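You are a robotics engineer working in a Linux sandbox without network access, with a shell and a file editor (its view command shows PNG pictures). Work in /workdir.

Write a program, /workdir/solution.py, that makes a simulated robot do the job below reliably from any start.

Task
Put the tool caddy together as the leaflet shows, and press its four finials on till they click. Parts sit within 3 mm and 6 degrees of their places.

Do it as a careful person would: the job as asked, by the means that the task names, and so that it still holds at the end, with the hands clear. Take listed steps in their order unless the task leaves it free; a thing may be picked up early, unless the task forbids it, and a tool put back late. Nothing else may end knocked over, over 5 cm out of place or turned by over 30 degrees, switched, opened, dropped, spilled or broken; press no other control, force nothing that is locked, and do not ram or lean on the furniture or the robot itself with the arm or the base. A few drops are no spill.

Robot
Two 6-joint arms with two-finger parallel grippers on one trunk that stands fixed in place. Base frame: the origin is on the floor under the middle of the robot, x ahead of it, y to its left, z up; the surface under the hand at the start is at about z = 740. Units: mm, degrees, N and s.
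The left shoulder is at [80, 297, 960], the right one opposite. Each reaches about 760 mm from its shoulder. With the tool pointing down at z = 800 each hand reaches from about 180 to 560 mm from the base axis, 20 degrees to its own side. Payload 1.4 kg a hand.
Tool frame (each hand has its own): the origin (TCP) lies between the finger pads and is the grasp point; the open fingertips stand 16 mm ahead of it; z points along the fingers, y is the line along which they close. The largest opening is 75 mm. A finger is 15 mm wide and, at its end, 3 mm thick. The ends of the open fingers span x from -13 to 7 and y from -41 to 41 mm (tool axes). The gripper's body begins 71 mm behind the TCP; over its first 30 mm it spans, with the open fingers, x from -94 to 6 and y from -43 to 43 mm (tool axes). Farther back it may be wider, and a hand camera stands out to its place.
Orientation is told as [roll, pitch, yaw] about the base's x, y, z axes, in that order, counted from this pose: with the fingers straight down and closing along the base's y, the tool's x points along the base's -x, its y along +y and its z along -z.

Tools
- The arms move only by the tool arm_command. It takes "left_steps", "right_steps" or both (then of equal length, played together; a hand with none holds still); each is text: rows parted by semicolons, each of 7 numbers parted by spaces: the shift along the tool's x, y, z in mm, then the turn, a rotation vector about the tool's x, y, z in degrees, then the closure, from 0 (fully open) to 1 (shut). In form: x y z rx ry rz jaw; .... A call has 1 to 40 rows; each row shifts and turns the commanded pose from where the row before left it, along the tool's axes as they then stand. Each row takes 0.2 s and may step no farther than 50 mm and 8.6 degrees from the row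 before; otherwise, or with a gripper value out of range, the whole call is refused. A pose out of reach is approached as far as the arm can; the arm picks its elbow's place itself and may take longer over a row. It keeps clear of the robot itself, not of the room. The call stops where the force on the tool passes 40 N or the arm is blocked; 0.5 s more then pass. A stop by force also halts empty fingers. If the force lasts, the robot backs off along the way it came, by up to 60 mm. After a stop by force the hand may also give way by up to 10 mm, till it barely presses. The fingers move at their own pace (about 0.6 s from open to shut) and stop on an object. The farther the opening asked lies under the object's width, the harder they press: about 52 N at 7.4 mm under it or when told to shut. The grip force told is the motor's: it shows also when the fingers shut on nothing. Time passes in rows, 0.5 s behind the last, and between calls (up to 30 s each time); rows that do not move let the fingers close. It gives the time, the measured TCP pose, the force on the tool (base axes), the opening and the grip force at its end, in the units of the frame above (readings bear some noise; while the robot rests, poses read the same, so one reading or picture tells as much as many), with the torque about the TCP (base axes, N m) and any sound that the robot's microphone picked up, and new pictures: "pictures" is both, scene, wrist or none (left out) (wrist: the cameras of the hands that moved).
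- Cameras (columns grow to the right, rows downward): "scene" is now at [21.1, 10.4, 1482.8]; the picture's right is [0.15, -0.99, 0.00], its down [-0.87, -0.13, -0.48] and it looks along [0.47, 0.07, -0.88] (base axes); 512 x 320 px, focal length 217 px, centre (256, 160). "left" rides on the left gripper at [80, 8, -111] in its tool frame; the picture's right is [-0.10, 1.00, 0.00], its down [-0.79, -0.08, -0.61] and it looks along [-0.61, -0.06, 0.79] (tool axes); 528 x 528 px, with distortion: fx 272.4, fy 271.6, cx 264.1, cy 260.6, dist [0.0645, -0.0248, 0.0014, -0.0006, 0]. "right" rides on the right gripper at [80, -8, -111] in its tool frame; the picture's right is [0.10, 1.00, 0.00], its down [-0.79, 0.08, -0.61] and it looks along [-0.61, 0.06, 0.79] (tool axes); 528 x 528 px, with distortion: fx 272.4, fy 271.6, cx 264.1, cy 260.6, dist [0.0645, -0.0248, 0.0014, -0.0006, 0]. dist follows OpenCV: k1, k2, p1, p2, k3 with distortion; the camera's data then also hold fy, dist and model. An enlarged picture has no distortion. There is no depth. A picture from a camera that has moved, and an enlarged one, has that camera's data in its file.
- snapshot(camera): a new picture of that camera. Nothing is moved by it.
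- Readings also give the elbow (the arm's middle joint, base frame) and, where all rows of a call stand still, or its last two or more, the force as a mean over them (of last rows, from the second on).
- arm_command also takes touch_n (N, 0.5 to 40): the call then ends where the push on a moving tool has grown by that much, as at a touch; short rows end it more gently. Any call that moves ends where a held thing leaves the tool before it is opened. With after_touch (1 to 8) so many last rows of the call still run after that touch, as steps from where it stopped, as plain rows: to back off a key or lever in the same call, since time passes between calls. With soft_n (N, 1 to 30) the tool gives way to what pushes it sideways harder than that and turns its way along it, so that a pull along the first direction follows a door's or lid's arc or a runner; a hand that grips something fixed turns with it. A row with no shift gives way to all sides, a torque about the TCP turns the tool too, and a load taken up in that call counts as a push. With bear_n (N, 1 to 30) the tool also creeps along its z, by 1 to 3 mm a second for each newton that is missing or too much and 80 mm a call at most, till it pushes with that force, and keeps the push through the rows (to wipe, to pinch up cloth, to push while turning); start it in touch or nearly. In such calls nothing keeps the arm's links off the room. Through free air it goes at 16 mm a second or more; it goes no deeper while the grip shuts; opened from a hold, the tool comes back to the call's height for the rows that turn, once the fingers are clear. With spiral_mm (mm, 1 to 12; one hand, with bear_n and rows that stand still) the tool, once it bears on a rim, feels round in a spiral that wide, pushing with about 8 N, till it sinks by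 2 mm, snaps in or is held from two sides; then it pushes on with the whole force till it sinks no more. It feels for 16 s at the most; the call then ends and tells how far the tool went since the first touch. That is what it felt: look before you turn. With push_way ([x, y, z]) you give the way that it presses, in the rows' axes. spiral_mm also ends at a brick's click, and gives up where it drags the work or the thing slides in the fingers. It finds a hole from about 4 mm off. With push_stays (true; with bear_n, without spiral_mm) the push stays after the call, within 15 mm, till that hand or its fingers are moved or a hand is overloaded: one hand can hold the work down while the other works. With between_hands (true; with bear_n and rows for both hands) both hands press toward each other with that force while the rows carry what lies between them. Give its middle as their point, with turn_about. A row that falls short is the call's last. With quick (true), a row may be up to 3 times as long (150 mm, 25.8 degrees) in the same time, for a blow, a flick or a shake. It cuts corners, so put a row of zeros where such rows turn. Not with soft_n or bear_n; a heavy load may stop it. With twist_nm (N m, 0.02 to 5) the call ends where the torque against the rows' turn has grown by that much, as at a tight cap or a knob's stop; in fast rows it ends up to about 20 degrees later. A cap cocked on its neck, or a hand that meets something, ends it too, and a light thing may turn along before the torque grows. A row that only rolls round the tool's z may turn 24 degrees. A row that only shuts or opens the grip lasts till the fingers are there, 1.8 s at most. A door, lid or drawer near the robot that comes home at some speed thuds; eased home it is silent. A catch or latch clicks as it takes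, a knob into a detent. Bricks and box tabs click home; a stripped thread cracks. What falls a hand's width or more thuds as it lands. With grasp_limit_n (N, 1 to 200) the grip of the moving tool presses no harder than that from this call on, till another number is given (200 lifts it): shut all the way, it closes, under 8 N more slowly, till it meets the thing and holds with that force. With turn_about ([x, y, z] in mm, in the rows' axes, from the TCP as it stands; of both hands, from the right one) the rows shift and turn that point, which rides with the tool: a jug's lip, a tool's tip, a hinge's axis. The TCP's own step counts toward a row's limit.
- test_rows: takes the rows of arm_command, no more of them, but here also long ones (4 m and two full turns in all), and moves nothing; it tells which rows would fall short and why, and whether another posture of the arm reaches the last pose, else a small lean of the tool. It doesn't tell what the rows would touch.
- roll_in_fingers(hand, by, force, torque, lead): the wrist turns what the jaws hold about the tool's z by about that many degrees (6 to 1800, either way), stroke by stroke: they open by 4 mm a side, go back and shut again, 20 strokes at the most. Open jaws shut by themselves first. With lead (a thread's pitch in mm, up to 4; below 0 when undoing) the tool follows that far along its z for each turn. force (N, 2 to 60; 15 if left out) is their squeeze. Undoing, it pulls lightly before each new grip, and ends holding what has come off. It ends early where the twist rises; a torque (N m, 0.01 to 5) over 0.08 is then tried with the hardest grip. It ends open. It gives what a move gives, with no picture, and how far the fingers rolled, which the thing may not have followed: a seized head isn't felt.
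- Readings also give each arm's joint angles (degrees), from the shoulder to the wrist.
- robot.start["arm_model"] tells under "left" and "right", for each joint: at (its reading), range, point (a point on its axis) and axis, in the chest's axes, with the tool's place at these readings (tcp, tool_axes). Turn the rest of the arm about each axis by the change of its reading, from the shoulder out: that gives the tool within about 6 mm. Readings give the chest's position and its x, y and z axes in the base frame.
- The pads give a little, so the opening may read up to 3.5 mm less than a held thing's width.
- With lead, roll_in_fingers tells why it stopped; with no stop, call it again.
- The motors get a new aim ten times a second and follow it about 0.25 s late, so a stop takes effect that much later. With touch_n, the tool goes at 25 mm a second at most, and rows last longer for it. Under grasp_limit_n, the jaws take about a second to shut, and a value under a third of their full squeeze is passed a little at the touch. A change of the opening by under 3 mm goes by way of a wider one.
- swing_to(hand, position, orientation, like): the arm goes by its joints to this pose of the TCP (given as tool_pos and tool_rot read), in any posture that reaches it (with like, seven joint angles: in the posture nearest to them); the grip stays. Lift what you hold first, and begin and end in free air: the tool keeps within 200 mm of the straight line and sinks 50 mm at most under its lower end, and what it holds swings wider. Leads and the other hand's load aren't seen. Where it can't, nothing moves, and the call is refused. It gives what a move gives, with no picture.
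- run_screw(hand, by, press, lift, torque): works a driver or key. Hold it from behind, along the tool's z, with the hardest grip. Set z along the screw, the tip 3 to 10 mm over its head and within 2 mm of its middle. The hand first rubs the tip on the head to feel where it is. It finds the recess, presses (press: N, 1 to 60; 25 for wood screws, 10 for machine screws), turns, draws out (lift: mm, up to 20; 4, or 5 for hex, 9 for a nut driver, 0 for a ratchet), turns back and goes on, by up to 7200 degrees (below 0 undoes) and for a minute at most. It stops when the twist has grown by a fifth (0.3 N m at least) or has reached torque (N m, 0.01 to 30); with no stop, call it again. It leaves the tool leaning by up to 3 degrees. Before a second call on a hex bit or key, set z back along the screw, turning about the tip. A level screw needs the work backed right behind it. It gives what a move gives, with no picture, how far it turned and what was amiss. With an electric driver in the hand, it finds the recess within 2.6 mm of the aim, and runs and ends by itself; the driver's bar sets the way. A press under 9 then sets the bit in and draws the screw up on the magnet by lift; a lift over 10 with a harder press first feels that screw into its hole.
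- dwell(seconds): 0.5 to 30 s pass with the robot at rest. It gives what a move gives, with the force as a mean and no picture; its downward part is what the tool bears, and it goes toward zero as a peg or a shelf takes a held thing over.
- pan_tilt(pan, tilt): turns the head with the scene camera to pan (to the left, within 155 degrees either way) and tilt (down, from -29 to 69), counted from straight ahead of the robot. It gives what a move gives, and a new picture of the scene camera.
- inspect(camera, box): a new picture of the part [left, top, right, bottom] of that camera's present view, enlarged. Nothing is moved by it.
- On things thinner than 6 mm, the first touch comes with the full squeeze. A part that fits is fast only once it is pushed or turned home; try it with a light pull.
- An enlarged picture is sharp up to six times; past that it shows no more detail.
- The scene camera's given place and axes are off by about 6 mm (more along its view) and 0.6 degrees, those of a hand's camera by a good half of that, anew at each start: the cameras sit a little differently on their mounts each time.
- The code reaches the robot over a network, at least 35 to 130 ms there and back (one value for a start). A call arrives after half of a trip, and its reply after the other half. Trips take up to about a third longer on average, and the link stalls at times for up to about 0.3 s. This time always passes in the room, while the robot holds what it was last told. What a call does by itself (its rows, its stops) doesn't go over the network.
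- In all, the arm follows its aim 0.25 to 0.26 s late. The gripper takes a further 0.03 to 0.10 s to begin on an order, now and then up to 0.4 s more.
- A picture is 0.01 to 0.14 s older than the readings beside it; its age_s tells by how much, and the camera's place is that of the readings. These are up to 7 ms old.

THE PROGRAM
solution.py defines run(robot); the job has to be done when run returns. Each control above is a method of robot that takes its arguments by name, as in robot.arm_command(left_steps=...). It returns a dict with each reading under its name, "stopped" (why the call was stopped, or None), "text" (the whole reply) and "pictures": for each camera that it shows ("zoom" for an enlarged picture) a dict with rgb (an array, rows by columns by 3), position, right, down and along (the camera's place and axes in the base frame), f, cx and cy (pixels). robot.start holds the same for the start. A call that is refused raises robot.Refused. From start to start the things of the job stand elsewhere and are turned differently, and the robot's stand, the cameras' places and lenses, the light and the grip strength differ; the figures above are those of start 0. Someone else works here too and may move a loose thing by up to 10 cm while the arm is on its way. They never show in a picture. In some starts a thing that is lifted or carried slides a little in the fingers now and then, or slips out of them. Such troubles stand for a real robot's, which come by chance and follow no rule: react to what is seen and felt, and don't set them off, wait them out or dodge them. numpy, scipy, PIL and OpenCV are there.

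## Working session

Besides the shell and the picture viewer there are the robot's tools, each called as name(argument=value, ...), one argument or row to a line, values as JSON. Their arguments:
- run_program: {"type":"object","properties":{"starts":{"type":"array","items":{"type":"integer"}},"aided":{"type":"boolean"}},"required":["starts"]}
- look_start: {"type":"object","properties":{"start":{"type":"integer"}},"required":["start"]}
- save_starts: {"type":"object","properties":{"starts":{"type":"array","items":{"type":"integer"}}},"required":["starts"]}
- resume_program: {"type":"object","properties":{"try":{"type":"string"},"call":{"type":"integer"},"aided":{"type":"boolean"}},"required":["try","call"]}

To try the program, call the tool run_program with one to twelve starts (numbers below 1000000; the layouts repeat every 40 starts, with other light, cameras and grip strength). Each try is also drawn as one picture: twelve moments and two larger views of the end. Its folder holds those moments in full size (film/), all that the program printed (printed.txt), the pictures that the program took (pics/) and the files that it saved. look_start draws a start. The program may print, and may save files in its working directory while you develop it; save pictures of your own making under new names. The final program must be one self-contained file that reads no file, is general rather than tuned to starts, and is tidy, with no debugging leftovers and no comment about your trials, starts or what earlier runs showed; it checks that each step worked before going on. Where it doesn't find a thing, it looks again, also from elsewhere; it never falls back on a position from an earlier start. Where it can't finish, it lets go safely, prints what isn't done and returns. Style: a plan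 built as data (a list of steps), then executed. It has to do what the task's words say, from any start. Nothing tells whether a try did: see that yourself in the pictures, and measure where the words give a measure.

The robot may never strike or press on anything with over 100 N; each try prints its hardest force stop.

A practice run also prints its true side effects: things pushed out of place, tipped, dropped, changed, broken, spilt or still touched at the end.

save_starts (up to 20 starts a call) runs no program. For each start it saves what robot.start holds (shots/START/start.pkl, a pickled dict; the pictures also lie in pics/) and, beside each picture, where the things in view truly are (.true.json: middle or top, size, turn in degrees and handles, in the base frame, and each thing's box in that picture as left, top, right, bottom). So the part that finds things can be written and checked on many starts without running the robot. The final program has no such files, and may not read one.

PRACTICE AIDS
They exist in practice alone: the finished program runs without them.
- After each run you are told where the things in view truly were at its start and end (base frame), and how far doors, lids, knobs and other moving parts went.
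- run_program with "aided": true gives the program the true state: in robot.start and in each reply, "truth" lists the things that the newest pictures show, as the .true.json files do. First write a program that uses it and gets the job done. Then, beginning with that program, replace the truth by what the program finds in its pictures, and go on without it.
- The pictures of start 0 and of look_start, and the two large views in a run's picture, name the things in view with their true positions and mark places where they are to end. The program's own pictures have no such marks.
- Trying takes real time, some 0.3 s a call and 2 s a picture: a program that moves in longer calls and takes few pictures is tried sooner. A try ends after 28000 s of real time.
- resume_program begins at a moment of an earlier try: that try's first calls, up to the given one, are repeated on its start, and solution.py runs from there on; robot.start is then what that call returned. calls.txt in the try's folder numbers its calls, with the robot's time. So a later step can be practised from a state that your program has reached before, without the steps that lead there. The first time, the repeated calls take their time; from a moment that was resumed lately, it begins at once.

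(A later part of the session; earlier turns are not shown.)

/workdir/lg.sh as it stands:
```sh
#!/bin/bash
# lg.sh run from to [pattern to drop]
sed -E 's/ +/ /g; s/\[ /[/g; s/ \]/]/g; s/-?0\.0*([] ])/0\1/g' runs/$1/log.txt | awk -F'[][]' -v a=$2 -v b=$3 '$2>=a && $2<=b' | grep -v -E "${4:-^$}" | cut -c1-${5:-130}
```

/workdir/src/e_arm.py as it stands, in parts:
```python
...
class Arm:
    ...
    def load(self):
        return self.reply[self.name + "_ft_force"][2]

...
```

```bash
cd /workdir; cat runs/032_start299/printed.txt | tail -30; ./lg.sh 032_start299 470 570 '^$' 150 | head -150
```

```text
Trouble in the step 'set the two dividers into their slots': the divider does not sit right.
Trouble in the step 'set the handle board into the dividers': the base is not where it was.
Trouble in the step 'set the handle board into the dividers': a handle board or its seat is out of reach.
Trouble in the step 'set the handle board into the dividers': the fingers did not shut on the handle board.
Trouble in the step 'set the handle board into the dividers': the fallen handle board is out of reach.
ENOUGH
real 2250 s, calls 559
[473] obs274 l base s=0.69 [0.7 -1.4 0.4] [-0.1 0 0.1] 0.9s
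[474] obs275 r base s=0.70 [-0.2 0.3 0] [0 0 0] 0.9s
[474] obs276 l+r short panel s=0.71 [0.6 0.3 -0.2] [-0.5 -0.2 0.2] 0.4s
[474] slack [0.63 0.27 -0.24 -0.5 -0.17 0.23]
[479] obs277 l base s=0.72 [-0.5 -0.8 1.5] [0 0.2 0.3] 0.9s
[482] obs278 r base s=0.65 [-0.5 -0.8 0.6] [-0.1 0 -0.2] 0.8s
[483] obs279 h+l+r base s=0.75 [-0.4 -0.1 0.1] [0 0 0] 2.6s
[483] obs280 h+l+r divider s=0.70 [-0.2 0 0] [-0.1 0 0] 0.5s
[483] divider True [27.62 0.08 -7.2] 0.28
[483] obs281 h+l+r divider s=0.72 [-0.3 0.2 -0.1] [0.1 -0.1 -0.2] 0.5s
[483] divider True [-28.31 0.07 -7.21] 0.22
[483] JOB handle board 11.12 left [478.48 371.61 746.] [-8. 0 70] lean 24.0 [0 0 0]
[485] obs282 l panel rack s=0.49 [-2.1 3.7 2.6] [0.3 0.2 -0.1] 1.0s
[485] obs283 l panel rack s=0.58 [-0.5 1.4 -1.2] [-0.8 0 -0.4] 0.9s
[485] obs284 l handle board s=0.50 [-1.3 1.1 0.5] [-0.7 -0.1 0.7] 0.6s
[485] obs285 l handle board s=0.73 [2.9 -0.2 -0.4] [-5.2 -1. 0.5] 0.7s
[488] obs286 l panel rack s=0.70 [2.1 -6.6 -1.] [-0.8 0 0] 0.8s
[488] obs287 l handle board s=0.67 [0.4 0 -0.3] [0 -0.1 0] 0.4s
[488] pre-grasp 0 [2.12 1.37 0.33]
[489] down [1.58 -1.78 -0.73] [0.25 -0.08 -0.47]
[491] opening 5.6
[495] obs288 l base s=0.12 [0 0 0] [0 0 0] 1.7s
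[495] obs289 l base s=0.15 [0 0 0] [0 0 0] 1.8s
[495] obs290 l base s=0.18 [0 0 0] [0 0 0] 0.3s
[495] obs291 l base s=0.15 [0 0 0] [0 0 0] 0.4s
[496] obs292 r base s=0.14 [0 0 0] [0 0 0] 0.8s
[496] TROUBLE the base is not where it was 
[507] obs293 h base s=0.74 [0.8 1.2 0] [0 0 1.5] 0.9s
[508] obs294 h post rack s=0.78 [-2. -2.7 0] [0 0 -0.8] 0.4s
[508] base [326.11 -45.03 756.] 125.47
[508] panel rack [359.52 344.03 760] -77.84
[508] post rack [419.57 -238.55 760] -80.77
[508] finial [351.47 -373.72 740] 0.0
[508] finial [511.77 -160.2 740] 0.0
[508] finial [304.91 -121.15 740] 0.0
[508] finial [255.49 -218.3 740] 0.0
[511] obs295 r base s=0.65 [0.4 -0.2 0.9] [-0.1 -0.1 -0.1] 0.8s
[512] obs296 h+r base s=0.69 [0 -0.2 0] [0 0 0] 1.6s
[512] obs297 h+r divider s=0.76 [0 0.2 0] [-0.2 0 -0.1] 0.3s
[512] divider True [27.83 0.08 -7.2] 0.48
[512] obs298 h+r divider s=0.76 [0.2 -0.4 0] [0.2 0 0] 0.3s
[512] divider True [-27.94 0.25 -7.22] 0.47
[512] JOB handle board -14.38 left [393.14 300.98 1090.42] [-8. 0 70] lean 24.0 [0 0 0]
[515] obs299 l handle board s=0.63 [-2.3 0.2 0.3] [0.4 2.4 0.3] 0.8s
[515] obs300 l handle board s=0.64 [-2.3 0.2 0] [0.4 2.7 0.3] 0.9s
[522] TROUBLE a handle board or its seat is out of reach 
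[533] obs301 h base s=0.78 [0.8 1.3 0] [0 0 1.4] 0.8s
[534] obs302 h post rack s=0.79 [-4.3 -2.5 0] [0 0 -0.8] 0.4s
[534] base [326.07 -45.18 756.] 125.42
[534] panel rack [359.58 343.93 760] -77.86
[534] post rack [419.41 -238.77 760] -80.77
[534] finial [351.47 -373.72 740] 0.0
[534] finial [511.77 -160.2 740] 0.0
[534] finial [304.91 -121.15 740] 0.0
[534] finial [255.49 -218.3 740] 0.0
[534] handle board [430 225. 740] -15.0
[534] TAKE UP handle board 11.65 left True 2 [422.27 227.07 810] [0.39 -0.11 -0.91]
[537] obs303 l handle board s=0.22 [0 0 0] [0 0 0] 0.6s
[537] obs304 l handle board s=0.40 [4.6 -10.8 3.2] [-5. 6.5 3.1] 0.8s
[540] obs305 l handle board s=0.40 [4.5 1. 1.1] [-0.4 0.1 -0.7] 0.6s
[540] obs306 l handle board s=0.41 [0.3 1. 0.1] [-0.4 2. -0.7] 0.6s
[540] pre-grasp 0 [2.14 -3. -2.16]
[543] obs307 l handle board s=0.39 [7.5 1.3 4.4] [-0.1 -2.5 -0.6] 0.7s
[543] obs308 l handle board s=0.47 [5.4 3.2 4.9] [0.7 -0.4 -1.5] 0.8s
[543] pre-grasp 0 [3.47 -2.26 0.73]
[544] down [-1.94 0.43 -1.23] [-0.17 -0.22 -0.09]
[546] opening 0.1
[546] TROUBLE the fingers did not shut on the handle board 
[558] obs309 h base s=0.79 [1.2 1.1 0] [0 0 1.4] 0.9s
[559] obs310 h post rack s=0.79 [-4.8 -2.4 0] [0 0 -0.7] 0.4s
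[559] base [325.97 -44.72 756.] 125.45
[559] panel rack [359.25 344.44 760] -77.83
[559] post rack [419.42 -238.3 760] -80.74
[559] finial [351.47 -373.72 740] 0.0
[559] finial [511.77 -160.2 740] 0.0
[559] finial [304.91 -121.15 740] 0.0
[559] finial [255.49 -218.3 740] 0.0
[559] handle board [438.47 217.23 745.16] -13.95
[559] TROUBLE the fallen handle board is out of reach 
```

```bash
cd /workdir; cat src/l_fallen.py; grep -n -E "SLIDE|slide\?|slid |\] (panel rack|base|post rack) \[|JOB|TROUBLE" runs/032_start299/log.txt | sed -E 's/ +/ /g' | cut -c1-170
```

```text
# ----------------------------------------------------------------------------
# Parts that have fallen: finding them, and getting them back into a hand
# ----------------------------------------------------------------------------

VOXEL, VOXELS = 5.0, np.array([72, 72, 42])
ATTITUDES = [spin(z=yaw) @ spin(x=tilt) @ spin(y=end) for yaw in range(0, 360, 12) for tilt in range(0, 91, 15)
             for end in (QUARTERS if tilt else range(0, 181, 10))]
ON_ITS_SIDE = [spin(z=yaw) @ shift(z=11.2) @ spin(y=99) @ shift(z=-12.5) for yaw in range(0, 360, 45)]


def look_round(bench, point, reach):
    """Enlarged views round a point from the head and from each free hand, with their bearings taken from a stand."""
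    stand = min(bench.stands, key=lambda stand: norm(stand.frame()[:3, 3] - point) - 100 * (stand is bench.base))
    for arm in bench.arms:
        park(bench, arm, HANDS_UP)
    looks = {bench.head: [bench.head_picture(bench.overview, point + box(-reach, reach, -reach, reach, 0, 0))]}
    for arm in [arm for arm in bench.arms if not bench.on(arm)]:
        park(bench, arm, watching(bench, arm, point=point))
        bench.see_stand({arm.camera: [arm.picture()]}, stand)
        looks[arm.camera] = [arm.close_up(point, int(2 * reach * arm.lens.f[0] / norm(arm.camera.frame()[:3, 3] - point)))]
    bench.see_stand(looks, stand)
    for camera, (view,) in looks.items():
        view.frame = camera.frame()
    return looks


def strange_edges(bench, view, part, points):
    """For eight directions, how much edge that nothing known accounts for shows at each point, in per cent."""
    solids, eye = [body.solid() for body in bench.arms + bench.bodies(part)], view.frame[:3, 3]
    view.disregard(solids)
    pixels = view.pixels(points)
    behind = view.on_level(pixels, TABLE_Z)
    seen = view.inside(pixels) & (bench.on_top(behind) > 10) & ~hidden(eye, behind, bench.walls, 10)
    seen[seen] = ~np.concatenate([hidden(eye, some, solids, -2) for some in np.array_split(points[seen], 20)])
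    at = np.clip(np.round(pixels), 0, view.size - 1).astype(int)
    return np.where(seen, 100 * view.strength(9)[:, at[:, 1], at[:, 0]] - 30, -5).astype(np.int16)


def scan(bench, views, part, point):
    """The rough poses round a point that best explain the strange edges, and in which the part rests on something."""
    shape, pad = part.shape, int(part.shape.radius / VOXEL) + 2
    grid = np.r_[point[:2] - VOXEL * VOXELS[:2] / 2, TABLE_Z] + VOXEL * np.indices(VOXELS).reshape(3, -1).T
    volumes = [np.pad(strange_edges(bench, view, part, grid).reshape(8, *VOXELS), [(0, 0)] + [(pad, pad)] * 3,
                      constant_values=-60) for view in views]
    found = []
    for attitude in ATTITUDES:
        frame, total = shift(*point) @ attitude @ shift(*-shape.middle), np.zeros(VOXELS, np.int16)
        for view, volume in zip(views, volumes):
            points, normals = edge_samples(view, [(shape, frame)], [])
            keep = np.linspace(0, len(points) - 1, 30 * bool(len(points))).astype(int)
            for (x, y, z), k in zip(np.round((points[keep] - point) / VOXEL).astype(int) + pad, directions(normals[keep])):
                total += volume[k, x:x + VOXELS[0], y:y + VOXELS[1], z:z + VOXELS[2]]
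        found.append((total.max(), shift(*grid[total.argmax()] - point) @ frame))
    frames, bounds = [], []
    for _, frame in sorted(found, key=lambda pair: -pair[0])[:200]:
        bound = np.percentile(carry(frame, shape.corners), (0, 100), axis=0)
        if (len(frames) < 6 and all(np.abs(bound - other).max() > 14 for other in bounds)
                and min(bound[0, 2] - TABLE_Z, clearance([(shape, frame)], bench.solids(part))) < 8):
            frames.append(frame)
            bounds.append(bound)
    return frames


def look_alikes(part):
    """The turns about its middle after which a part looks much the same."""
    middle = shift(*part.shape.middle)
    flips, yaws = [0] if part.kind is FINIAL else [0, 180], QUARTERS if part.kind is POST else [0]
    return [middle @ spin(y=flip) @ spin(z=yaw) @ inv(middle) for flip in flips for yaw in yaws]


def place_at_best(bench, looks, part, frames, doubt, least):
    """Leaves a part loose at the pose that fits best near any of these; tells if one fits, else all stays as it was."""
    old, saved = (part.holder, part.seat, part.pivot), bench.belief.save()
    for needed in (least - 0.12, least):
        part.put(None, np.eye(4), [0] * 6, part.shape.middle)
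        seats = [frame @ other for frame in frames for other in look_alikes(part)]
        if not bench.see(looks, part, [doubt], 1, needed, seats=seats, head_start=0):
            part.holder, part.seat, part.pivot = old
            bench.belief.restore(saved)
            return False
        frames = [part.frame()]
    return True


def find_finial(bench, finial):
    """Finds out whether a finial has landed on a post, or else where on the table, and which way up."""
    if not bench.known(finial):
        looks = look_round(bench, carry(bench.base.frame(), (0, 0, 70)), 130)
        seats = [bench.target(FINIAL, seat) @ shift(z=2) for seat in bench.free_seats(FINIAL)]
        if place_at_best(bench, looks, finial, seats, (1, 1, 3, 3, 3, 0), 0.55):
            return True
        search_finials(bench, len(bench.free_seats(FINIAL)))
    if not bench.known(finial):
        return False
    spot = shift(*carry(finial.frame(), finial.shape.middle)[:2], TABLE_Z)
    frames = [spot] + [spot @ side for side in ON_ITS_SIDE]
    return place_at_best(bench, look_round(bench, spot[:3, 3], 70), finial, frames, on_table(6, 20), 0.45)


def find_fallen(bench, part):
    """Searches for a post or a board round the place where it was last seen, and then to either side."""
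    likely = [part.last_seen, part.taken_from] + [bench.base.frame() @ seat for seat in bench.free_seats(part.kind)]
    for aside in (0, 150, -150):
        point = np.r_[carry(part.last_seen, part.shape.middle)[:2] + (0, aside), TABLE_Z + 40]
        looks = look_round(bench, point, 175)
        rough = scan(bench, [view for view, in looks.values()], part, point)
        if place_at_best(bench, looks, part, rough + likely, (4, 4, 4, 5, 5, 5), 0.57):
            return True
    return False


def find_missing(bench):
    for part in bench.parts:
        if part.last_seen is not None:
            part.fitted = False
            if (find_finial if part.kind is FINIAL else find_fallen)(bench, part) or bench.known(part):
                say('FOUND', part.name, carry(part.frame(), part.shape.middle), part.frame()[:3, 2])
                part.last_seen = None
            elif part.kind is not FINIAL:
                raise Trouble(f"a fallen {part.name} is not to be seen")


def take_up(bench, part):
    """Takes a fallen part: straight into the grip for fitting if it still stands, else by a makeshift one."""
    hold, _ = choose_job(bench, [part])
    if hold.score < 0:
        way_made = choose_way_made(bench, part)
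        if way_made:
            slide(bench, *way_made)
            bench.lose(part)
            find_missing(bench)
        hold = loose_hold(bench, part)
    if hold is None:
        raise Trouble(f"the fallen {part.name} is out of reach")
    say('TAKE UP', part.name, hold.score, hold.arm.name, hold.grip is part.kind.grip, hold.way, hold.tool()[:3, 3], hold.tool()[:3, 2])
    pick(bench, hold)


def regrip(bench, part):
    """From a makeshift grip: hands a post or a board over to the other hand, and stands a finial upright."""
    giver = part.holder
    if part.kind is FINIAL:
        set_down(bench, giver, part)
        if not find_finial(bench, part) or part in bench.fallen():
            raise Trouble("the finial does not stand up")
    else:
        bench.see_held({giver.camera: [giver.picture()]}, part)
        offer, hold = choose_hand_over(bench, part)
        say('HAND OVER', hold.score, hold.way, offer[:3, 3], offer[:3, 2], giver.joints(offer))
        travel(bench, giver, offer)
        check_held(giver, part)
        bench.see_held({giver.camera: [giver.picture()]}, part)
        pick(bench, hold)


def check_dividers(bench):
    """A knock leaves a divider leaning in its slot; it then has to be set anew."""
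    dividers = [part for part in bench.on(bench.base) if part.kind is DIVIDER and part.fitted]
    if dividers and bench.free_seats(HANDLE):
        looks = look_round(bench, carry(bench.base.frame(), (0, 0, 40)), 130)
        for part in dividers:
            bench.see_part(looks, part)
            part.fitted = bench.sits_right(part)
            say('divider', part.fitted, part.local()[:3, 3], tilt_of(part.local()))
    bench.shaken = False


def recover(bench):
    if not bench.held() and bench.fallen():
        take_up(bench, bench.fallen()[0])
    for part in bench.held():
        if part.hold.grip is part.kind.makeshift:
            regrip(bench, part)
    if bench.shaken:
        check_dividers(bench)
8:[10] base [294.18 88.52 756. ] 115.96
9:[10] panel rack [311.69 343.54 760. ] -77.02
10:[10] post rack [ 414.71 -198.03 760. ] -77.4
15:[10] JOB post 12.42 right [ 408.38 -169.72 760. ] [ 0. 1. 60.] lean 15.0 [-83. -53. 0.]
48:[46] slide? base now [ 4.44 10. 9.8 10. 10. ] best [10. 10. 10. 10. 10.] 8.88 17.72
49:[46] SLIDE base [282.89 80.71] -> [312.89 50.71] -0.0 right base 10.84
62:[66] slid [-1.88 0.25 0. ] 0.11
63:[66] JOB post 12.37 right [ 383.31 -121.05 760. ] [-0. -1. 60.] lean 15.0 [-83. 53. 0.]
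92:[95] JOB post 10.62 right [ 420.94 -291.43 760. ] [-0. -1. 60.] lean 0.0 [83. 53. 0.]
122:[127] JOB post 10.55 right [ 409.33 -235.23 760. ] [ 0. 1. 60.] lean 30.0 [ 83. -53. 0.]
152:[161] slide? panel rack now [-17.46 10. 10. 10. ] best [10. 10. 10. 10.] -27.3 17.6
153:[161] SLIDE panel rack [302.11 334.16] -> [360.63 347.41] 0.0 left short panel 8.35
169:[181] slid [ 1.61 -2.17 0. ] -0.51
170:[181] JOB divider 9.88 left [235.73 318.64 746. ] [14. 0. 44.] lean 0.0 [28. 0. -7.]
206:[218] JOB divider 9.56 left [276.75 326.63 746. ] [-12. 0. 52.] lean 12.0 [-28. 0. -7.]
236:[249] TROUBLE the divider does not sit right 
240:[262] base [312.83 49.06 756. ] 116.21
241:[262] panel rack [359.16 345.4 760. ] -77.77
242:[262] post rack [ 402.87 -207.75 760. ] -77.1
252:[269] JOB divider 2.47 left [325.84 22.26 749.4 ] [14. 0. 44.] lean 12.0 [-28. 0. -7.]
282:[299] JOB long panel 11.85 left [399.84 354.08 746. ] [-10. 0. 52.] lean 0.0 [ 0. 53. 0.]
330:[336] JOB long panel 3.47 left [440.48 362.77 746. ] [-10. 0. 64.] lean 12.0 [ 0. -53. 0.]
385:[378] JOB short panel 12.19 left [357.82 344.13 745.99] [ 0. 0. 52.] lean 12.0 [-83. 0. 0.]
439:[423] JOB short panel 12.06 left [315.25 335.02 746. ] [ 0. 0. 52.] lean 12.0 [83. 0. 0.]
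509:[483] JOB handle board 11.12 left [478.48 371.61 746. ] [-8. 0. 70.] lean 24.0 [0. 0. 0.]
524:[496] TROUBLE the base is not where it was 
527:[508] base [326.11 -45.03 756. ] 125.47
528:[508] panel rack [359.52 344.03 760. ] -77.84
529:[508] post rack [ 419.57 -238.55 760. ] -80.77
540:[512] JOB handle board -14.38 left [ 393.14 300.98 1090.42] [-8. 0. 70.] lean 24.0 [0. 0. 0.]
543:[522] TROUBLE a handle board or its seat is out of reach 
546:[534] base [326.07 -45.18 756. ] 125.42
547:[534] panel rack [359.58 343.93 760. ] -77.86
548:[534] post rack [ 419.41 -238.77 760. ] -80.77
565:[546] TROUBLE the fingers did not shut on the handle board 
568:[559] base [325.97 -44.72 756. ] 125.45
569:[559] panel rack [359.25 344.44 760. ] -77.83
570:[559] post rack [ 419.42 -238.3 760. ] -80.74
576:[559] TROUBLE the fallen handle board is out of reach 
```

```bash
cd /workdir; cat src/e_arm.py; cat dev/spy.py; cat /tmp/x3.py; cat /tmp/ed.py
```

```text
# ----------------------------------------------------------------------------
# One arm: soft joints with friction, and readings that are somewhat off
# ----------------------------------------------------------------------------

FRICTION = np.array([0.45, 1.6, 1.1, 0.9, 0.8, 0.8])
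STIFFNESS = np.array([1.4, 1.4, 1.4, 0.175, 0.175, 0.175])
JOINT_DOUBT = np.array([0.5, 0.3, 0.3, 2.6, 1.8, 2.4])
SAG = np.array([[0, 0, 0, 0], [0.24, 0.15, -0.05, 0], [0, 0.56, -0.17, 0],
                [0, 0, -0.39, 0], [0, 0, 0, -0.18], [0, 0, 0, 0]])
PLAY = np.array([0.15, 0.12, 0.12, 0.13, 0.14, 0.14])
ROW_MM, ROW_DEG, MOST_ROWS = 48.0, 8.3, 40
MOST_STRAIN, TOUCH_N = 25.0, 4.5
CLEAR_VIEW = np.array([-0.34, 0.0, 0.94])
WIDEST = 75.0
HAND_POINTS = np.array(box(-94, 6, -50, 50, -101, -64) + box(-90, 0, -45, 45, -220, -220)
                       + box(103, 103, -24, 24, -135, -120)
                       + [(x, side * y, z) for side in (1, -1) for x, y, z in (
                           (6, 31, 16), (6, 31, -24), (-33, 31, -13), (-50, 41, -28), (-66, 51, -44),
                           (80, 24, -105), (92, 24, -105), (50, 0, -70), (25, 0, -35))])


class Trouble(Exception):
    """A step did not go as meant."""


class Arm:
    """Joint angles here are the motors' (`q` as read, `aim` as commanded); tool poses are true ones."""

    def __init__(self, robot, belief, name):
        self.robot, self.belief, self.name = robot, belief, name
        self.q = self.aim = inverse(name, self.read_pose(robot.start))
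        self.lags, self.way = np.array([FRICTION, -FRICTION]), np.ones(6)
        self.gap, self.clicked, self.adrift, self.sides = WIDEST, False, False, (-400.0, 400.0)
        belief.start((name, "offset"), JOINT_DOUBT)
        belief.start((name, "play"), PLAY)
        belief.start((name, "foot"), (1.2, 1.4, 1.2, 0.18, 0.3), (1.5, 0.0, -1.0, 0.0, -0.78))
        usual = inverse(name, tool_pose((400, 300 * SIDE[name], 850)))
        self.levers = np.array([(forward(name, usual + unit) - forward(name, usual - unit))[:3, 3] / 2
                                for unit in np.eye(6)])
        self.camera, self.lens = Body(belief, name), View(robot.start["pictures"][name])
        start = self.read_pose(robot.start)
        seat = pose((80.4, 7.9 * SIDE[name], -110.9), (inv(start) @ self.lens.frame)[:3, :3])
        self.camera.put(self, seat, (3, 3, 3.5, 0.35, 0.35, 0.35))
        self.picture_bias = (self.lens.frame - start @ seat)[:3, 3]
        self.take(robot.start)

    def read_pose(self, reply):
        return tool_pose(reply[self.name + "_tool_pos"], reply[self.name + "_tool_rot"])

    def keys(self):
        return [(self.name, key) for key in ("offset", "play", "foot")]

    def error(self, q):
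        """How far the joints truly stand from their readings: fixed offsets, play, and sag under their weight."""
        sines = np.sin(np.radians([q[1], q[1] + q[2] - 14, q[1] + q[2] + q[3] - 180, q[4] - 90]))
        return self.belief[self.name, "offset"] + self.belief[self.name, "play"] + SAG @ sines

    def footing(self):
        """How the whole arm is shifted and leans; at its usual place the offsets turn the tool but hardly move it."""
        foot, shoulder = self.belief[self.name, "foot"], np.array([60.0, 300 * SIDE[self.name], 960.0])
        axes = turn((*foot[3:], 0))
        return pose(foot[:3] - self.belief[self.name, "offset"] @ self.levers + shoulder - axes @ shoulder, axes)

    def frame(self, q=None):
        q = self.q if q is None else q
        return self.footing() @ forward(self.name, q + self.error(q))

    def solid(self, whole=False):
        return make_hand(round(self.opening), whole), self.frame()

    def joints(self, tool, longest=2000.0):
        true = inverse(self.name, inv(self.footing()) @ tool, longest)
        return true - self.error(true - self.error(true))

    def near(self, tool):
        """The joint angles of an easy posture at or near a pose."""
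        return np.clip(self.joints(tool, 500.0), JOINT_LOW + 3, JOINT_HIGH - 3)

    def space(self, x, y, z):
        """How far points are from the robot's plate, the arms' feet and any wall beside the table; below it, none."""
        plate, feet = np.maximum(x - 167, np.abs(z - 830) - 34), np.hypot(x - 60, np.abs(y) - 300) - 70
        return np.min([plate, feet, y - self.sides[0], self.sides[1] - y, 12 * (z - TABLE_Z + 3)], axis=0)

    def room(self, tools):
        """How easily poses are reached, in degrees: within the joints' limits, and with space round the hand."""
        q = inverse(self.name, inv(self.footing()) @ tools) - self.belief[self.name, "offset"]
        points = tools[..., :3, :3] @ HAND_POINTS.T + tools[..., :3, 3:]
        return np.minimum(joint_room(q), self.space(*np.moveaxis(points, -2, 0)).min(-1) / 2)

    def moved_to(self, q):
        keep = np.exp(-np.abs(q - self.q) / 4.0)
        self.belief.loosen((self.name, "play"), np.hypot(PLAY * np.sqrt(1 - keep ** 2), 0.02), keep)
        self.q = q

    def take(self, reply):
        self.reply, self.opening = reply, reply[self.name + "_opening"]
        self.clicked |= any(sound in str(reply.get("heard")) for sound in ("snap", "click"))
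        self.moved_to(inverse(self.name, self.read_pose(reply)))

    def load(self):
        return self.reply[self.name + "_ft_force"][2]

    def picture(self):
        return self.taken(View(self.robot.snapshot(camera=self.name)["pictures"][self.name]))

    def close_up(self, point, size):
        """An enlarged picture of so many pixels of the hand's view around a point."""
        self.lens.frame = self.camera.frame()
        corner = np.clip(self.lens.pixels(point) - size / 2, 0, self.lens.size - size).astype(int)
        reply = self.robot.inspect(camera=self.name, box=np.r_[corner, corner + size].tolist())
        return self.taken(View(reply["pictures"]["zoom"]))

    def taken(self, view):
        self.moved_to(inverse(self.name, shift(*-self.picture_bias) @ view.frame @ inv(self.camera.seat)))
        return view

    def aimed(self, eye, yaw, point):
        """The tool pose with its camera at the eye, leaning till that sees a point well clear of the fingers."""
        axes = turn((0, 0, yaw)) @ DOWN
        axis = np.cross(axes @ CLEAR_VIEW, (point - eye) / norm(point - eye))
        axes = turn(np.degrees(np.arcsin(norm(axis))) * axis / norm(axis)) @ axes
        return pose(eye - axes @ self.camera.seat[:3, 3], axes)

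    def send(self, aims, gap=None, **options):
        """Commands one row for each set of joint angles (more where a step is too long)."""
        self.gap = self.gap if gap is None else gap
        jaw, rows = np.clip(1 - self.gap / WIDEST, 0, 1), []
        for aim in np.clip(aims, JOINT_LOW - (0, 0, 4, 0, 0, 0) + 0.2, JOINT_HIGH - 0.2):
            step = inv(forward(self.name, self.aim)) @ forward(self.name, aim)
            pieces = int(1.1 * max(norm(step[:3, 3]) / ROW_MM, norm(turn_of(step)) / ROW_DEG)) + 1
            path = [forward(self.name, q) for q in np.linspace(self.aim, aim, pieces + 1)]
            rows += [[*step[:3, 3], *turn_of(step), jaw] for step in map(np.matmul, map(inv, path), path[1:])]
            self.aim = aim
        for k in range(0, len(rows), MOST_ROWS):
            text = ";".join(" ".join(f"{value:.4f}" for value in row) for row in rows[k:k + MOST_ROWS])
            self.take(self.robot.arm_command(**{self.name + "_steps": text}, **options))
            if self.reply["stopped"]:
                self.aim, self.adrift = self.q, True
                raise Trouble(f"the {self.name} arm was stopped ({self.reply['stopped']})")
            if any("out of reach" in key for key in self.reply):
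                short = norm((forward(self.name, self.aim) - forward(self.name, self.q))[:3, 3])
                say('SHORT', short, [value for key, value in self.reply.items() if "out of reach" in key])
                self.take_aim()
                if short > 20:
                    raise Trouble(f"the {self.name} arm fell short by {short:.0f} mm")
                return

    def take_aim(self):
        """In free air: sets the command, which drifts and which a stop changes, to where the hand stands."""
        place = np.round(forward(self.name, self.q)[:3, 3], 1)
        angles = np.round(Rotation.from_matrix(forward(self.name, self.q)[:3, :3] @ DOWN).as_euler("xyz", degrees=True), 2)
        self.aim, self.adrift = self.q, False
        with contextlib.suppress(self.robot.Refused):
            self.take(self.robot.swing_to(hand=self.name, position=place.tolist(), orientation=angles.tolist()))
            self.aim = inverse(self.name, tool_pose(place, angles))

    def follow(self, path, gap=None, rest=1, free=True):
        """Goes through joint angles, each aim leading by as much as the joint lags when it turns that way."""
        aims = []
        start = farthest = turned_at = self.q
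        for q in path:
            back = (q - farthest) * self.way < -0.08
            self.way, turned_at = np.where(back, -self.way, self.way), np.where(back, farthest, turned_at)
            farthest = self.way * np.maximum(q * self.way, farthest * self.way)
            aims.append(q + np.where(self.way > 0, *self.lags))
        self.send(aims + aims[-1:] * rest, gap)
        if free:
            error = np.clip(path[-1] - self.q, -0.9, 0.9)
            driven = (np.abs(path[-1] - turned_at) > 0.2) & ((error * self.way > 0) | (np.abs(self.q - start) > 0.06))
            self.lags += 0.55 * error * driven * [self.way > 0, self.way < 0]

    def route(self, *stops):
        """Joint angles, row by row, from where the arm stands through these, easing in and out."""
        stops, sizes = [self.q, *stops], [0.0]
        for a, b in zip(stops, stops[1:]):
            step = inv(forward(self.name, a)) @ forward(self.name, b)
            sizes.append(sizes[-1] + max(norm(step[:3, 3]) / 28, norm(turn_of(step)) / 5.2, np.abs(b - a).max() / 5, 1))
        marks = sizes[-1] * (1 - np.cos(np.linspace(0, np.pi, int(sizes[-1]) + 4))) / 2
        return np.array([np.interp(marks, sizes, joint) for joint in np.transpose(stops)]).T

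    def line(self, start, end, step):
        """Joint angles along a straight line of the tool, slowing down at its end."""
        count = int(max(norm(end[:3, 3] - start[:3, 3]) / step, norm(turn_of(inv(start) @ end)) / 3)) + 1
        shares = np.r_[np.arange(count), count - 0.5, count - 0.15, count] / count
        return [self.joints(blend(start, end, share)) for share in shares]

    def glide(self, tool, step):
        self.follow(self.line(self.frame(), tool, step), free=False)

    def sink_to(self, tool):
        """Glides down to a pose, and on where friction alone leaves it short; tells how far above it the tool ends."""
        extra = np.zeros(6)
        for _ in range(3):
            self.follow([q + extra for q in self.line(self.frame(), tool, 7)], free=False)
            short = self.frame()[2, 3] - tool[2, 3]
            if not 2 < short < 12 or self.load() > TOUCH_N:
                break
            extra += 0.8 * (self.joints(tool) - self.q)
        return short

    def settle(self, tool):
        """Comes down to a nearby pose with every joint turning one way, so that friction acts the same each time."""
        goal = self.joints(tool)
        run = self.joints(shift(z=-4) @ tool) - self.joints(shift(z=4) @ tool)
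        run += np.where(run > -0.02, 0.35, -0.35)
        count = int(norm(self.frame(goal - run)[:3, 3] - self.frame()[:3, 3]) / 12) + 2
        self.follow(np.linspace(self.q, goal - run, count + 1)[1:])
        self.follow([goal - share * run for share in (1, 0.75, 0.5, 0.3, 0.15, 0.05, 0)])

    def rise(self, height, step=12.0):
        """Goes straight up, or as nearly so as the arm reaches, starting slowly."""
        start, height = self.frame(), max(height, 0.0)
        tools = [shift(z=z) @ start for z in np.unique(np.minimum(np.r_[0, 3, 7:height + step:step], height))]
        self.follow([np.clip(self.joints(tool, 510.0), JOINT_LOW + 0.5, JOINT_HIGH - 0.5) for tool in tools], free=False)

    def haul(self, tool_at, length):
        """Drags a load along a way (a pose for each share of it), leading by as much more as the load needs."""
        marks = np.unique(np.minimum(np.r_[0, 8, 16, 26, 40:length + 25:25], length)) / length
        extra = np.zeros(6)
        for a, b in zip(marks, np.r_[marks[1:], 1]):
            self.follow([self.joints(tool_at(share)) + extra for share in np.linspace(a, b, 5)[1:]], rest=0, free=False)
            say('haul', b, self.joints(tool_at(b)) - self.q, (self.frame() - tool_at(b))[:3, 3], self.opening, self.reply[self.name + '_ft_force'])
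            extra += 0.7 * (self.joints(tool_at(b)) - self.q)
            if self.opening < 1:
                raise Trouble("the load has slipped from the fingers")

    def push(self, force, point, rows=5):
        """Bears straight down at a point that rides with the tool."""
        tip = carry(inv(self.frame()), point)
        levers = np.degrees([carry(self.frame(self.q + 0.01 * unit), tip)[2] - point[2] for unit in np.eye(6)]) / 10
        force = min(force, MOST_STRAIN / np.abs(levers / STIFFNESS).max())
        aim = self.q + self.lags.mean(0) - force * levers / STIFFNESS
        self.send(list(np.linspace(self.aim, aim, rows + 1)[1:]) + [aim])
        say('push', force, self.aim - self.q, self.reply[self.name + '_ft_force'], self.reply[self.name + '_ft_torque'], [k + ':' + str(v) for k, v in self.reply.items() if not k.startswith(('left', 'right', 'chest', 'head', 'truth', 'text', 'pictures', 'stopped'))])

    def ease(self):
        """Takes the strain off the joints."""
        self.send(list(np.linspace(self.aim, self.q + self.lags.mean(0), 4)[1:]))

    def grip(self, gap):
        self.send([self.aim], gap)
# ---- development only ----
import pickle, time, traceback
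np.set_printoptions(precision=2, suppress=True, linewidth=200)
LOG = {'calls': [], 'obs': [], 'lines': [], 'data': []}
def say(*a):
    t = LOG['calls'][-1][2].get('t') if LOG['calls'] else 0
    LOG['lines'].append(f"[{len(LOG['calls'])}] " + ' '.join(str(np.round(x, 2)) if isinstance(x, (float, np.ndarray)) else str(x) for x in a))
class Spy:
    def __init__(s, robot): s._r = robot; s.start = robot.start; s.Refused = robot.Refused
    def __getattr__(s, name):
        f = getattr(s._r, name)
        def call(**k):
            if LOG['calls'] and len(LOG['calls']) > globals().get('MOST_CALLS', 880): raise Enough()
            r = f(**k)
            LOG['calls'].append((name, k, {a: b for a, b in r.items() if a not in ('pictures',)}))
            for c, p in (r.get('pictures') or {}).items(): p['id'] = LOG['pics'] = LOG.get('pics', -1) + 1
            if r.get('stopped'): say('STOPPED', r['stopped'])
            return r
        return call
_View_init = View.__init__
def _init(self, picture):
    _View_init(self, picture); self.id = picture.get('id')
View.__init__ = _init
_observe = observe
def observe(looks, body, others, along=(), *a, **k):
    camera = list(looks)[0]; before = body.frame(); eyes0 = [c.frame() for c in looks for v in looks[c]]; t0 = time.process_time()
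    score = _observe(looks, body, others, along, *a, **k)
    rel = inv(inv(eyes0[0]) @ before) @ inv(camera.frame()) @ body.frame()
    LOG['obs'].append(dict(n=len(LOG['calls']), ids=[v.id for c in looks for v in looks[c]], cam=camera.name, eyes0=eyes0, eyes=[c.frame() for c in looks for v in looks[c]], before=before, score=score,
        things=[(b.name, b.frame()) for b in (body, *along)], others=[(b.name, b.frame(), getattr(b, 'opening', None)) for b in others]))
    say(f"obs{len(LOG['obs'])-1}", '+'.join(c.name[0] for c in looks), body.name, f"s={score:.2f}", rel[:3, 3].round(1), turn_of(rel).round(1), f"{time.process_time()-t0:.1f}s")
    return score
class Enough(BaseException): pass
_take_stock = take_stock
def take_stock(bench, _=None):
    LOG['stocks'] = LOG.get('stocks', 0) + 1
    if LOG['stocks'] > globals().get('MOST_STOCKS', 4): raise Enough()
    _take_stock(bench)
_run = run
def run(robot):
    t0 = time.time()
    try: _run(Spy(robot))
    except Enough: print('ENOUGH')
    except Exception: say(traceback.format_exc()); print(traceback.format_exc()[-900:])
    finally:
        pickle.dump(LOG, open('log.pkl', 'wb')); open('log.txt', 'w').write('\n'.join(LOG['lines']) + '\n')
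        print('real %.0f s, calls %d' % (time.time() - t0, len(LOG['calls'])))
import pickle, os
MOST_STOCKS, MOST_CALLS = 3, 260
FIRST = {0: 'p1', 1: 'p2', 5: 'p3', 7: 'p4', 11: 'd1', 9: 'd2', 12: 'd2', 13: 'l1', 14: 'l2', 17: 'h1', 19: 'h1'}
def run(robot):
    s = int(os.getcwd().split('start')[-1].split('_')[0])
    G = globals()
    class U(pickle.Unpickler):
        def persistent_load(self, k):
            if k == 'robot': return robot
            a, b = k.split(':')
            return G[b] if a == 'class' else next(x for x in KINDS if x.name == b)
    bench, e = U(open(f'/workdir/runs/029_start{s}/{FIRST[s]}.pkl', 'rb')).load()
    part = e['part']; bench.parts.append(part)
    for x in bench.parts: x.shape = x.kind.shape; x.hold = x.taken_from = x.last_seen = None
    part.holder = part.seat = None
    part.last_seen = part.taken_from = e['last']
    bench.snags, bench.troubled, bench.shaken = set(), True, True
    n = sum(p.fitted for p in bench.parts)
    def until(bench, kind):
        while sum(p.fitted for p in bench.parts) <= n:
            recover(bench)
            fit_one(bench, next(filter(bench.free_seats, KINDS)))
    print(carry_out(bench, Step('recover', until, part.kind)))
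def sub(f,a,b):
    f='/workdir/src/'+f
    s=open(f).read(); assert s.count(a)==1,(f,a,s.count(a)); open(f,'w').write(s.replace(a,b))
def between(f,a,b,new):
    f='/workdir/src/'+f
    s=open(f).read(); i=s.index(a); j=s.index(b,i) if b else len(s); open(f,'w').write(s[:i]+new+s[j:])
```

View /workdir/runs/032_start299/film.png

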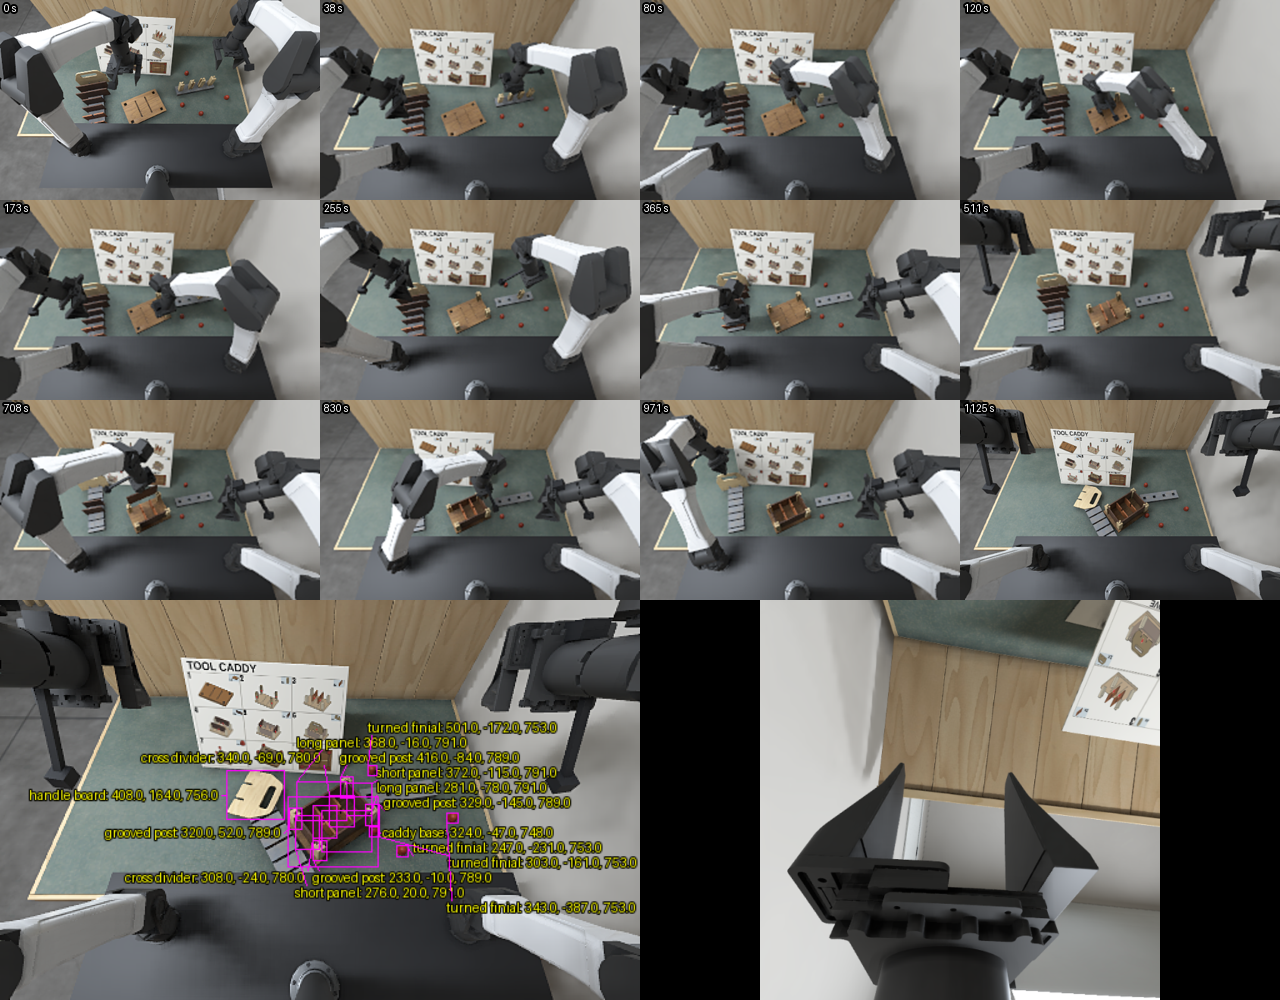

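```bash
cd /workdir; cat > /tmp/r1.py <<'E'
import pickle,sys,numpy as np
L=pickle.load(open(f'runs/{sys.argv[1]}/log.pkl','rb'))
for i in range(int(sys.argv[2]),int(sys.argv[3])):
    n,k,r=L['calls'][i]
    side=[s for s in ('left','right') if s+'_steps' in k]
    s=side[0] if side else 'left'
    print(i+1,n,s,len(k.get(s+'_steps','').split(';')),r.get('t'),r.get(s+'_tool_pos'),r.get(s+'_tool_rot'),'F',r.get(s+'_ft_force'),r.get(s+'_ft_torque'),r.get(s+'_opening'),r.get('heard'))
E
python /tmp/r1.py 032_start299 483 525; ./lg.sh 032_start282 0 999 'obs|lower|settled|feet|haul' 170 | grep -n -B12 -A25 "does not sit right" | head -120
```

```text
484 arm_command left 17 964.0 [472.5, 382.0, 940.8] [2.6, -24.6, -76.7] F [-7.1, -3.9, -1.7] [-0.09, 0.08, 0.07] 26.5 None
485 snapshot left 1 None None None F None None None None
486 arm_command left 6 969.1 [491.0, 385.9, 905.5] [-3.9, -25.6, -73.7] F [-8.0, -3.6, -1.0] [0.15, -0.01, 0.06] 26.5 None
487 arm_command left 8 971.3 [489.3, 384.1, 889.4] [-4.9, -25.2, -73.5] F [0.2, -0.1, 1.7] [-0.1, -0.01, -0.09] 26.5 None
488 snapshot left 1 None None None F None None None None
489 arm_command left 15 976.2 [481.6, 380.8, 814.9] [-4.8, -25.4, -73.1] F [-0.6, 0.6, 2.9] [0.06, 0.04, -0.08] 26.5 None
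490 arm_command left 3 977.4 [481.3, 381.9, 815.6] [-4.8, -25.3, -73.1] F [-2.0, -0.9, 0.5] [0.0, -0.02, 0.01] 26.5 None
491 arm_command left 1 978.4 [480.6, 381.6, 815.9] [-5.0, -25.3, -73.0] F [-2.3, 0.0, -0.1] [-0.03, -0.01, -0.09] 5.6 None
492 arm_command left 9 980.8 [485.6, 381.9, 828.8] [-4.6, -25.4, -73.2] F [-1.9, 0.2, -4.7] [0.1, -0.27, -0.01] 5.6 None
493 arm_command left 9 983.2 [490.5, 382.4, 874.8] [-4.7, -25.4, -73.1] F [-0.5, 0.1, -5.2] [0.12, -0.32, 0.02] 5.6 None
494 arm_command left 28 989.7 [333.2, 101.6, 946.2] [14.7, -17.1, -71.4] F [3.5, 14.1, -0.7] [1.09, -0.51, -1.44] 6.8 None
495 snapshot left 1 None None None F None None None None
496 snapshot left 1 None None None F None None None None
497 arm_command left 3 996.3 [325.8, 92.2, 940.9] [12.1, -17.8, -70.2] F [-0.5, -0.8, -0.9] [-0.11, 0.06, 0.05] 5.7 None
498 arm_command left 9 998.7 [323.8, 92.4, 958.3] [11.8, -17.0, -69.7] F [0.0, 1.2, -3.8] [0.0, -0.1, -0.09] 5.7 None
499 arm_command left 9 1001.1 [324.5, 94.8, 1016.2] [11.6, -16.4, -69.5] F [-5.3, 2.7, -3.0] [-0.1, 0.0, 0.11] 5.7 None
500 swing_to left 1 1001.9 [323.8, 94.5, 1016.5] [11.5, -16.4, -69.5] F [-0.5, -0.2, -0.3] [-0.03, 0.0, -0.02] 5.7 None
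501 arm_command right 19 1006.3 [356.4, -300.3, 1158.8] [-0.1, -49.6, 0.0] F [-2.3, -1.5, -3.8] [-0.04, 0.12, 0.05] 75.0 None
502 arm_command left 19 1010.7 [353.6, 297.8, 1159.9] [-0.7, -49.7, 0.5] F [0.5, -2.5, -1.5] [0.09, 0.11, -0.02] 5.7 None
503 inspect left 1 None None None F None None None None
504 inspect left 1 None None None F None None None None
505 inspect left 1 None None None F None None None None
506 inspect left 1 None None None F None None None None
507 inspect left 1 None None None F None None None None
508 inspect left 1 None None None F None None None None
509 inspect left 1 None None None F None None None None
510 arm_command right 21 1023.5 [241.6, -273.7, 996.2] [13.4, -37.6, 55.7] F [0.7, 0.5, 2.2] [-0.1, -0.02, -0.08] 75.0 None
511 snapshot left 1 None None None F None None None None
512 inspect left 1 None None None F None None None None
513 arm_command right 9 1032.8 [232.5, -269.8, 999.1] [-5.5, -41.0, 76.2] F [1.8, 0.0, 3.0] [-0.02, 0.17, -0.04] 75.0 None
514 arm_command left 22 1038.0 [415.8, 221.1, 848.1] [-1.6, -26.0, -13.2] F [-5.4, 1.7, 0.0] [0.02, -0.05, 0.09] 5.7 None
515 snapshot left 1 None None None F None None None None
516 arm_command left 4 1041.3 [419.7, 224.7, 836.5] [-2.0, -29.3, -13.2] F [-0.3, -1.2, 1.6] [0.09, 0.09, 0.1] 5.7 None
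517 arm_command left 8 1043.5 [418.3, 222.2, 825.8] [-2.2, -29.1, -12.9] F [0.2, 1.8, 3.0] [0.01, 0.07, -0.07] 5.7 None
518 arm_command left 9 1045.9 [416.6, 222.2, 812.1] [-2.2, -29.0, -12.9] F [1.2, 0.7, 6.7] [0.06, 0.35, -0.04] 5.7 None
519 arm_command left 3 1047.1 [417.0, 222.2, 812.7] [-2.3, -29.1, -12.9] F [-1.4, 0.4, 3.3] [0.06, 0.08, -0.01] 5.7 None
520 arm_command left 1 1048.0 [417.1, 222.3, 812.8] [-2.3, -29.1, -12.8] F [-1.0, 0.9, 0.8] [0.05, 0.02, -0.01] 26.5 None
521 arm_command left 13 1051.2 [418.5, 224.3, 907.0] [-2.2, -29.0, -12.4] F [-0.3, -0.4, -3.1] [-0.02, -0.09, -0.06] 26.5 None
522 swing_to left 1 1052.0 [417.6, 223.7, 906.3] [-2.3, -28.9, -12.5] F [-0.9, 0.3, -0.6] [0.01, -0.04, -0.03] 26.5 None
523 arm_command left 3 1053.2 [417.6, 223.5, 906.4] [-2.4, -28.9, -12.5] F [0.1, 0.3, 0.0] [0.05, 0.03, -0.03] 26.5 None
524 arm_command left 9 1055.6 [417.9, 224.4, 923.1] [-2.5, -28.4, -12.0] F [-0.4, -0.4, -4.2] [0.0, -0.08, -0.06] 26.5 None
525 arm_command left 9 1058.0 [419.3, 226.3, 980.9] [-2.5, -28.0, -11.6] F [0.1, -0.9, -3.5] [0.0, -0.11, -0.09] 26.5 None
115-[507] push 14 [0.03 3.99 1.9 1.52 -1.38 0.14] [-0.9, -0.2, 13.2] [0.1, -0.03, -0.05] ['t:1020.7']
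116-[507] pushed [5.51 -4.05 8.58] 23.1
117-[508] push 22 [0.05 6.17 3.59 1.32 -1.84 0.01] [0.0, -0.8, 19.1] [0.1, 0.01, 0.01] ['t:1022.5']
118-[508] pushed [3.28 -0.82 6.35] 23.1
119-[509] push 28 [0.01 8. 4.18 1.88 -2.93 0.03] [-1.9, 1.7, 24.4] [0.11, -0.02, 0] ['t:1024.3']
120-[509] pushed [2.83 1.88 3.28] 22.9
121-[510] push 33 [0.07 8.75 5.43 1.68 -3.43 0.17] [-0.2, 0.8, 28.8] [0.11, 0.05, -0.09] ['t:1026.1']
122-[510] pushed [2.89 3.88 -2.98] 22.9
123-[511] push 37 [0.03 9.77 5.81 1.96 -3.9 0.37] [2.8, -1.0, 31.1] [0.25, 0.1, -0.03] ['t:1027.9']
124-[511] pushed [3.46 3.21 -10.88] 23.2
125-[512] eased [6.24 -1.5 2.59]
126-[518] slack [7.82 -0.02 5.58 -0.95 5.6 -0.04]
127:[518] TROUBLE the finial does not sit right 
128-[531] base [430.1 108.45 756.] -165.86
129-[531] panel rack [435.39 388.27 760] -103.8
130-[531] post rack [494.52 -91.93 760] -113.07
131-[531] finial [533.41 -317.51 740] 0.0
132-[531] finial [683.01 -228.46 740] 0.0
133-[531] finial [658.14 -140.03 740] 0.0
134-[531] JOB finial 12.28 left [501.83 186.78 831.58] [-2.08 0 18.8] lean 10 [-83. -53. 70]
135-[539] pre-grasp 0 [1.21 0.71 1.33]
136-[540] down [0.07 0.13 -1.9] [0.04 0.17 -0.41]
137-[542] opening 26.9
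138-[555] TROUBLE the finial has slipped out 
139-[569] base [430.17 108.31 756.] -165.85
140-[569] panel rack [435.49 388.27 760] -103.8
141-[569] post rack [494.57 -92.01 760] -113.08
142-[569] finial [533.41 -317.51 740] 0.0
143-[569] finial [683.01 -228.46 740] 0.0
144-[569] finial [658.14 -140.03 740] 0.0
145-[576] FOUND finial [497.33 180.27 840.49] [0 0.01 1.]
146-[576] JOB finial 11.61 right [533.41 -317.51 740] [-4.1 0 19.09] lean 20 [83. -53. 70]
147-[582] pre-grasp 0 [0.36 -0.52 -1.36]
148-[583] down [0.79 -0.09 -0.89] [0.19 0.05 -0.04]
149-[585] opening 22.9
150-[607] eased [0.5 -0.86 1.12]
151-[611] JOB finial 11.29 left [497.39 180.15 828.47] [-2.08 0 18.8] lean 10 [-83. -53. 70]
152-[617] pre-grasp 0 [-0.64 0.6 -1.03]
```

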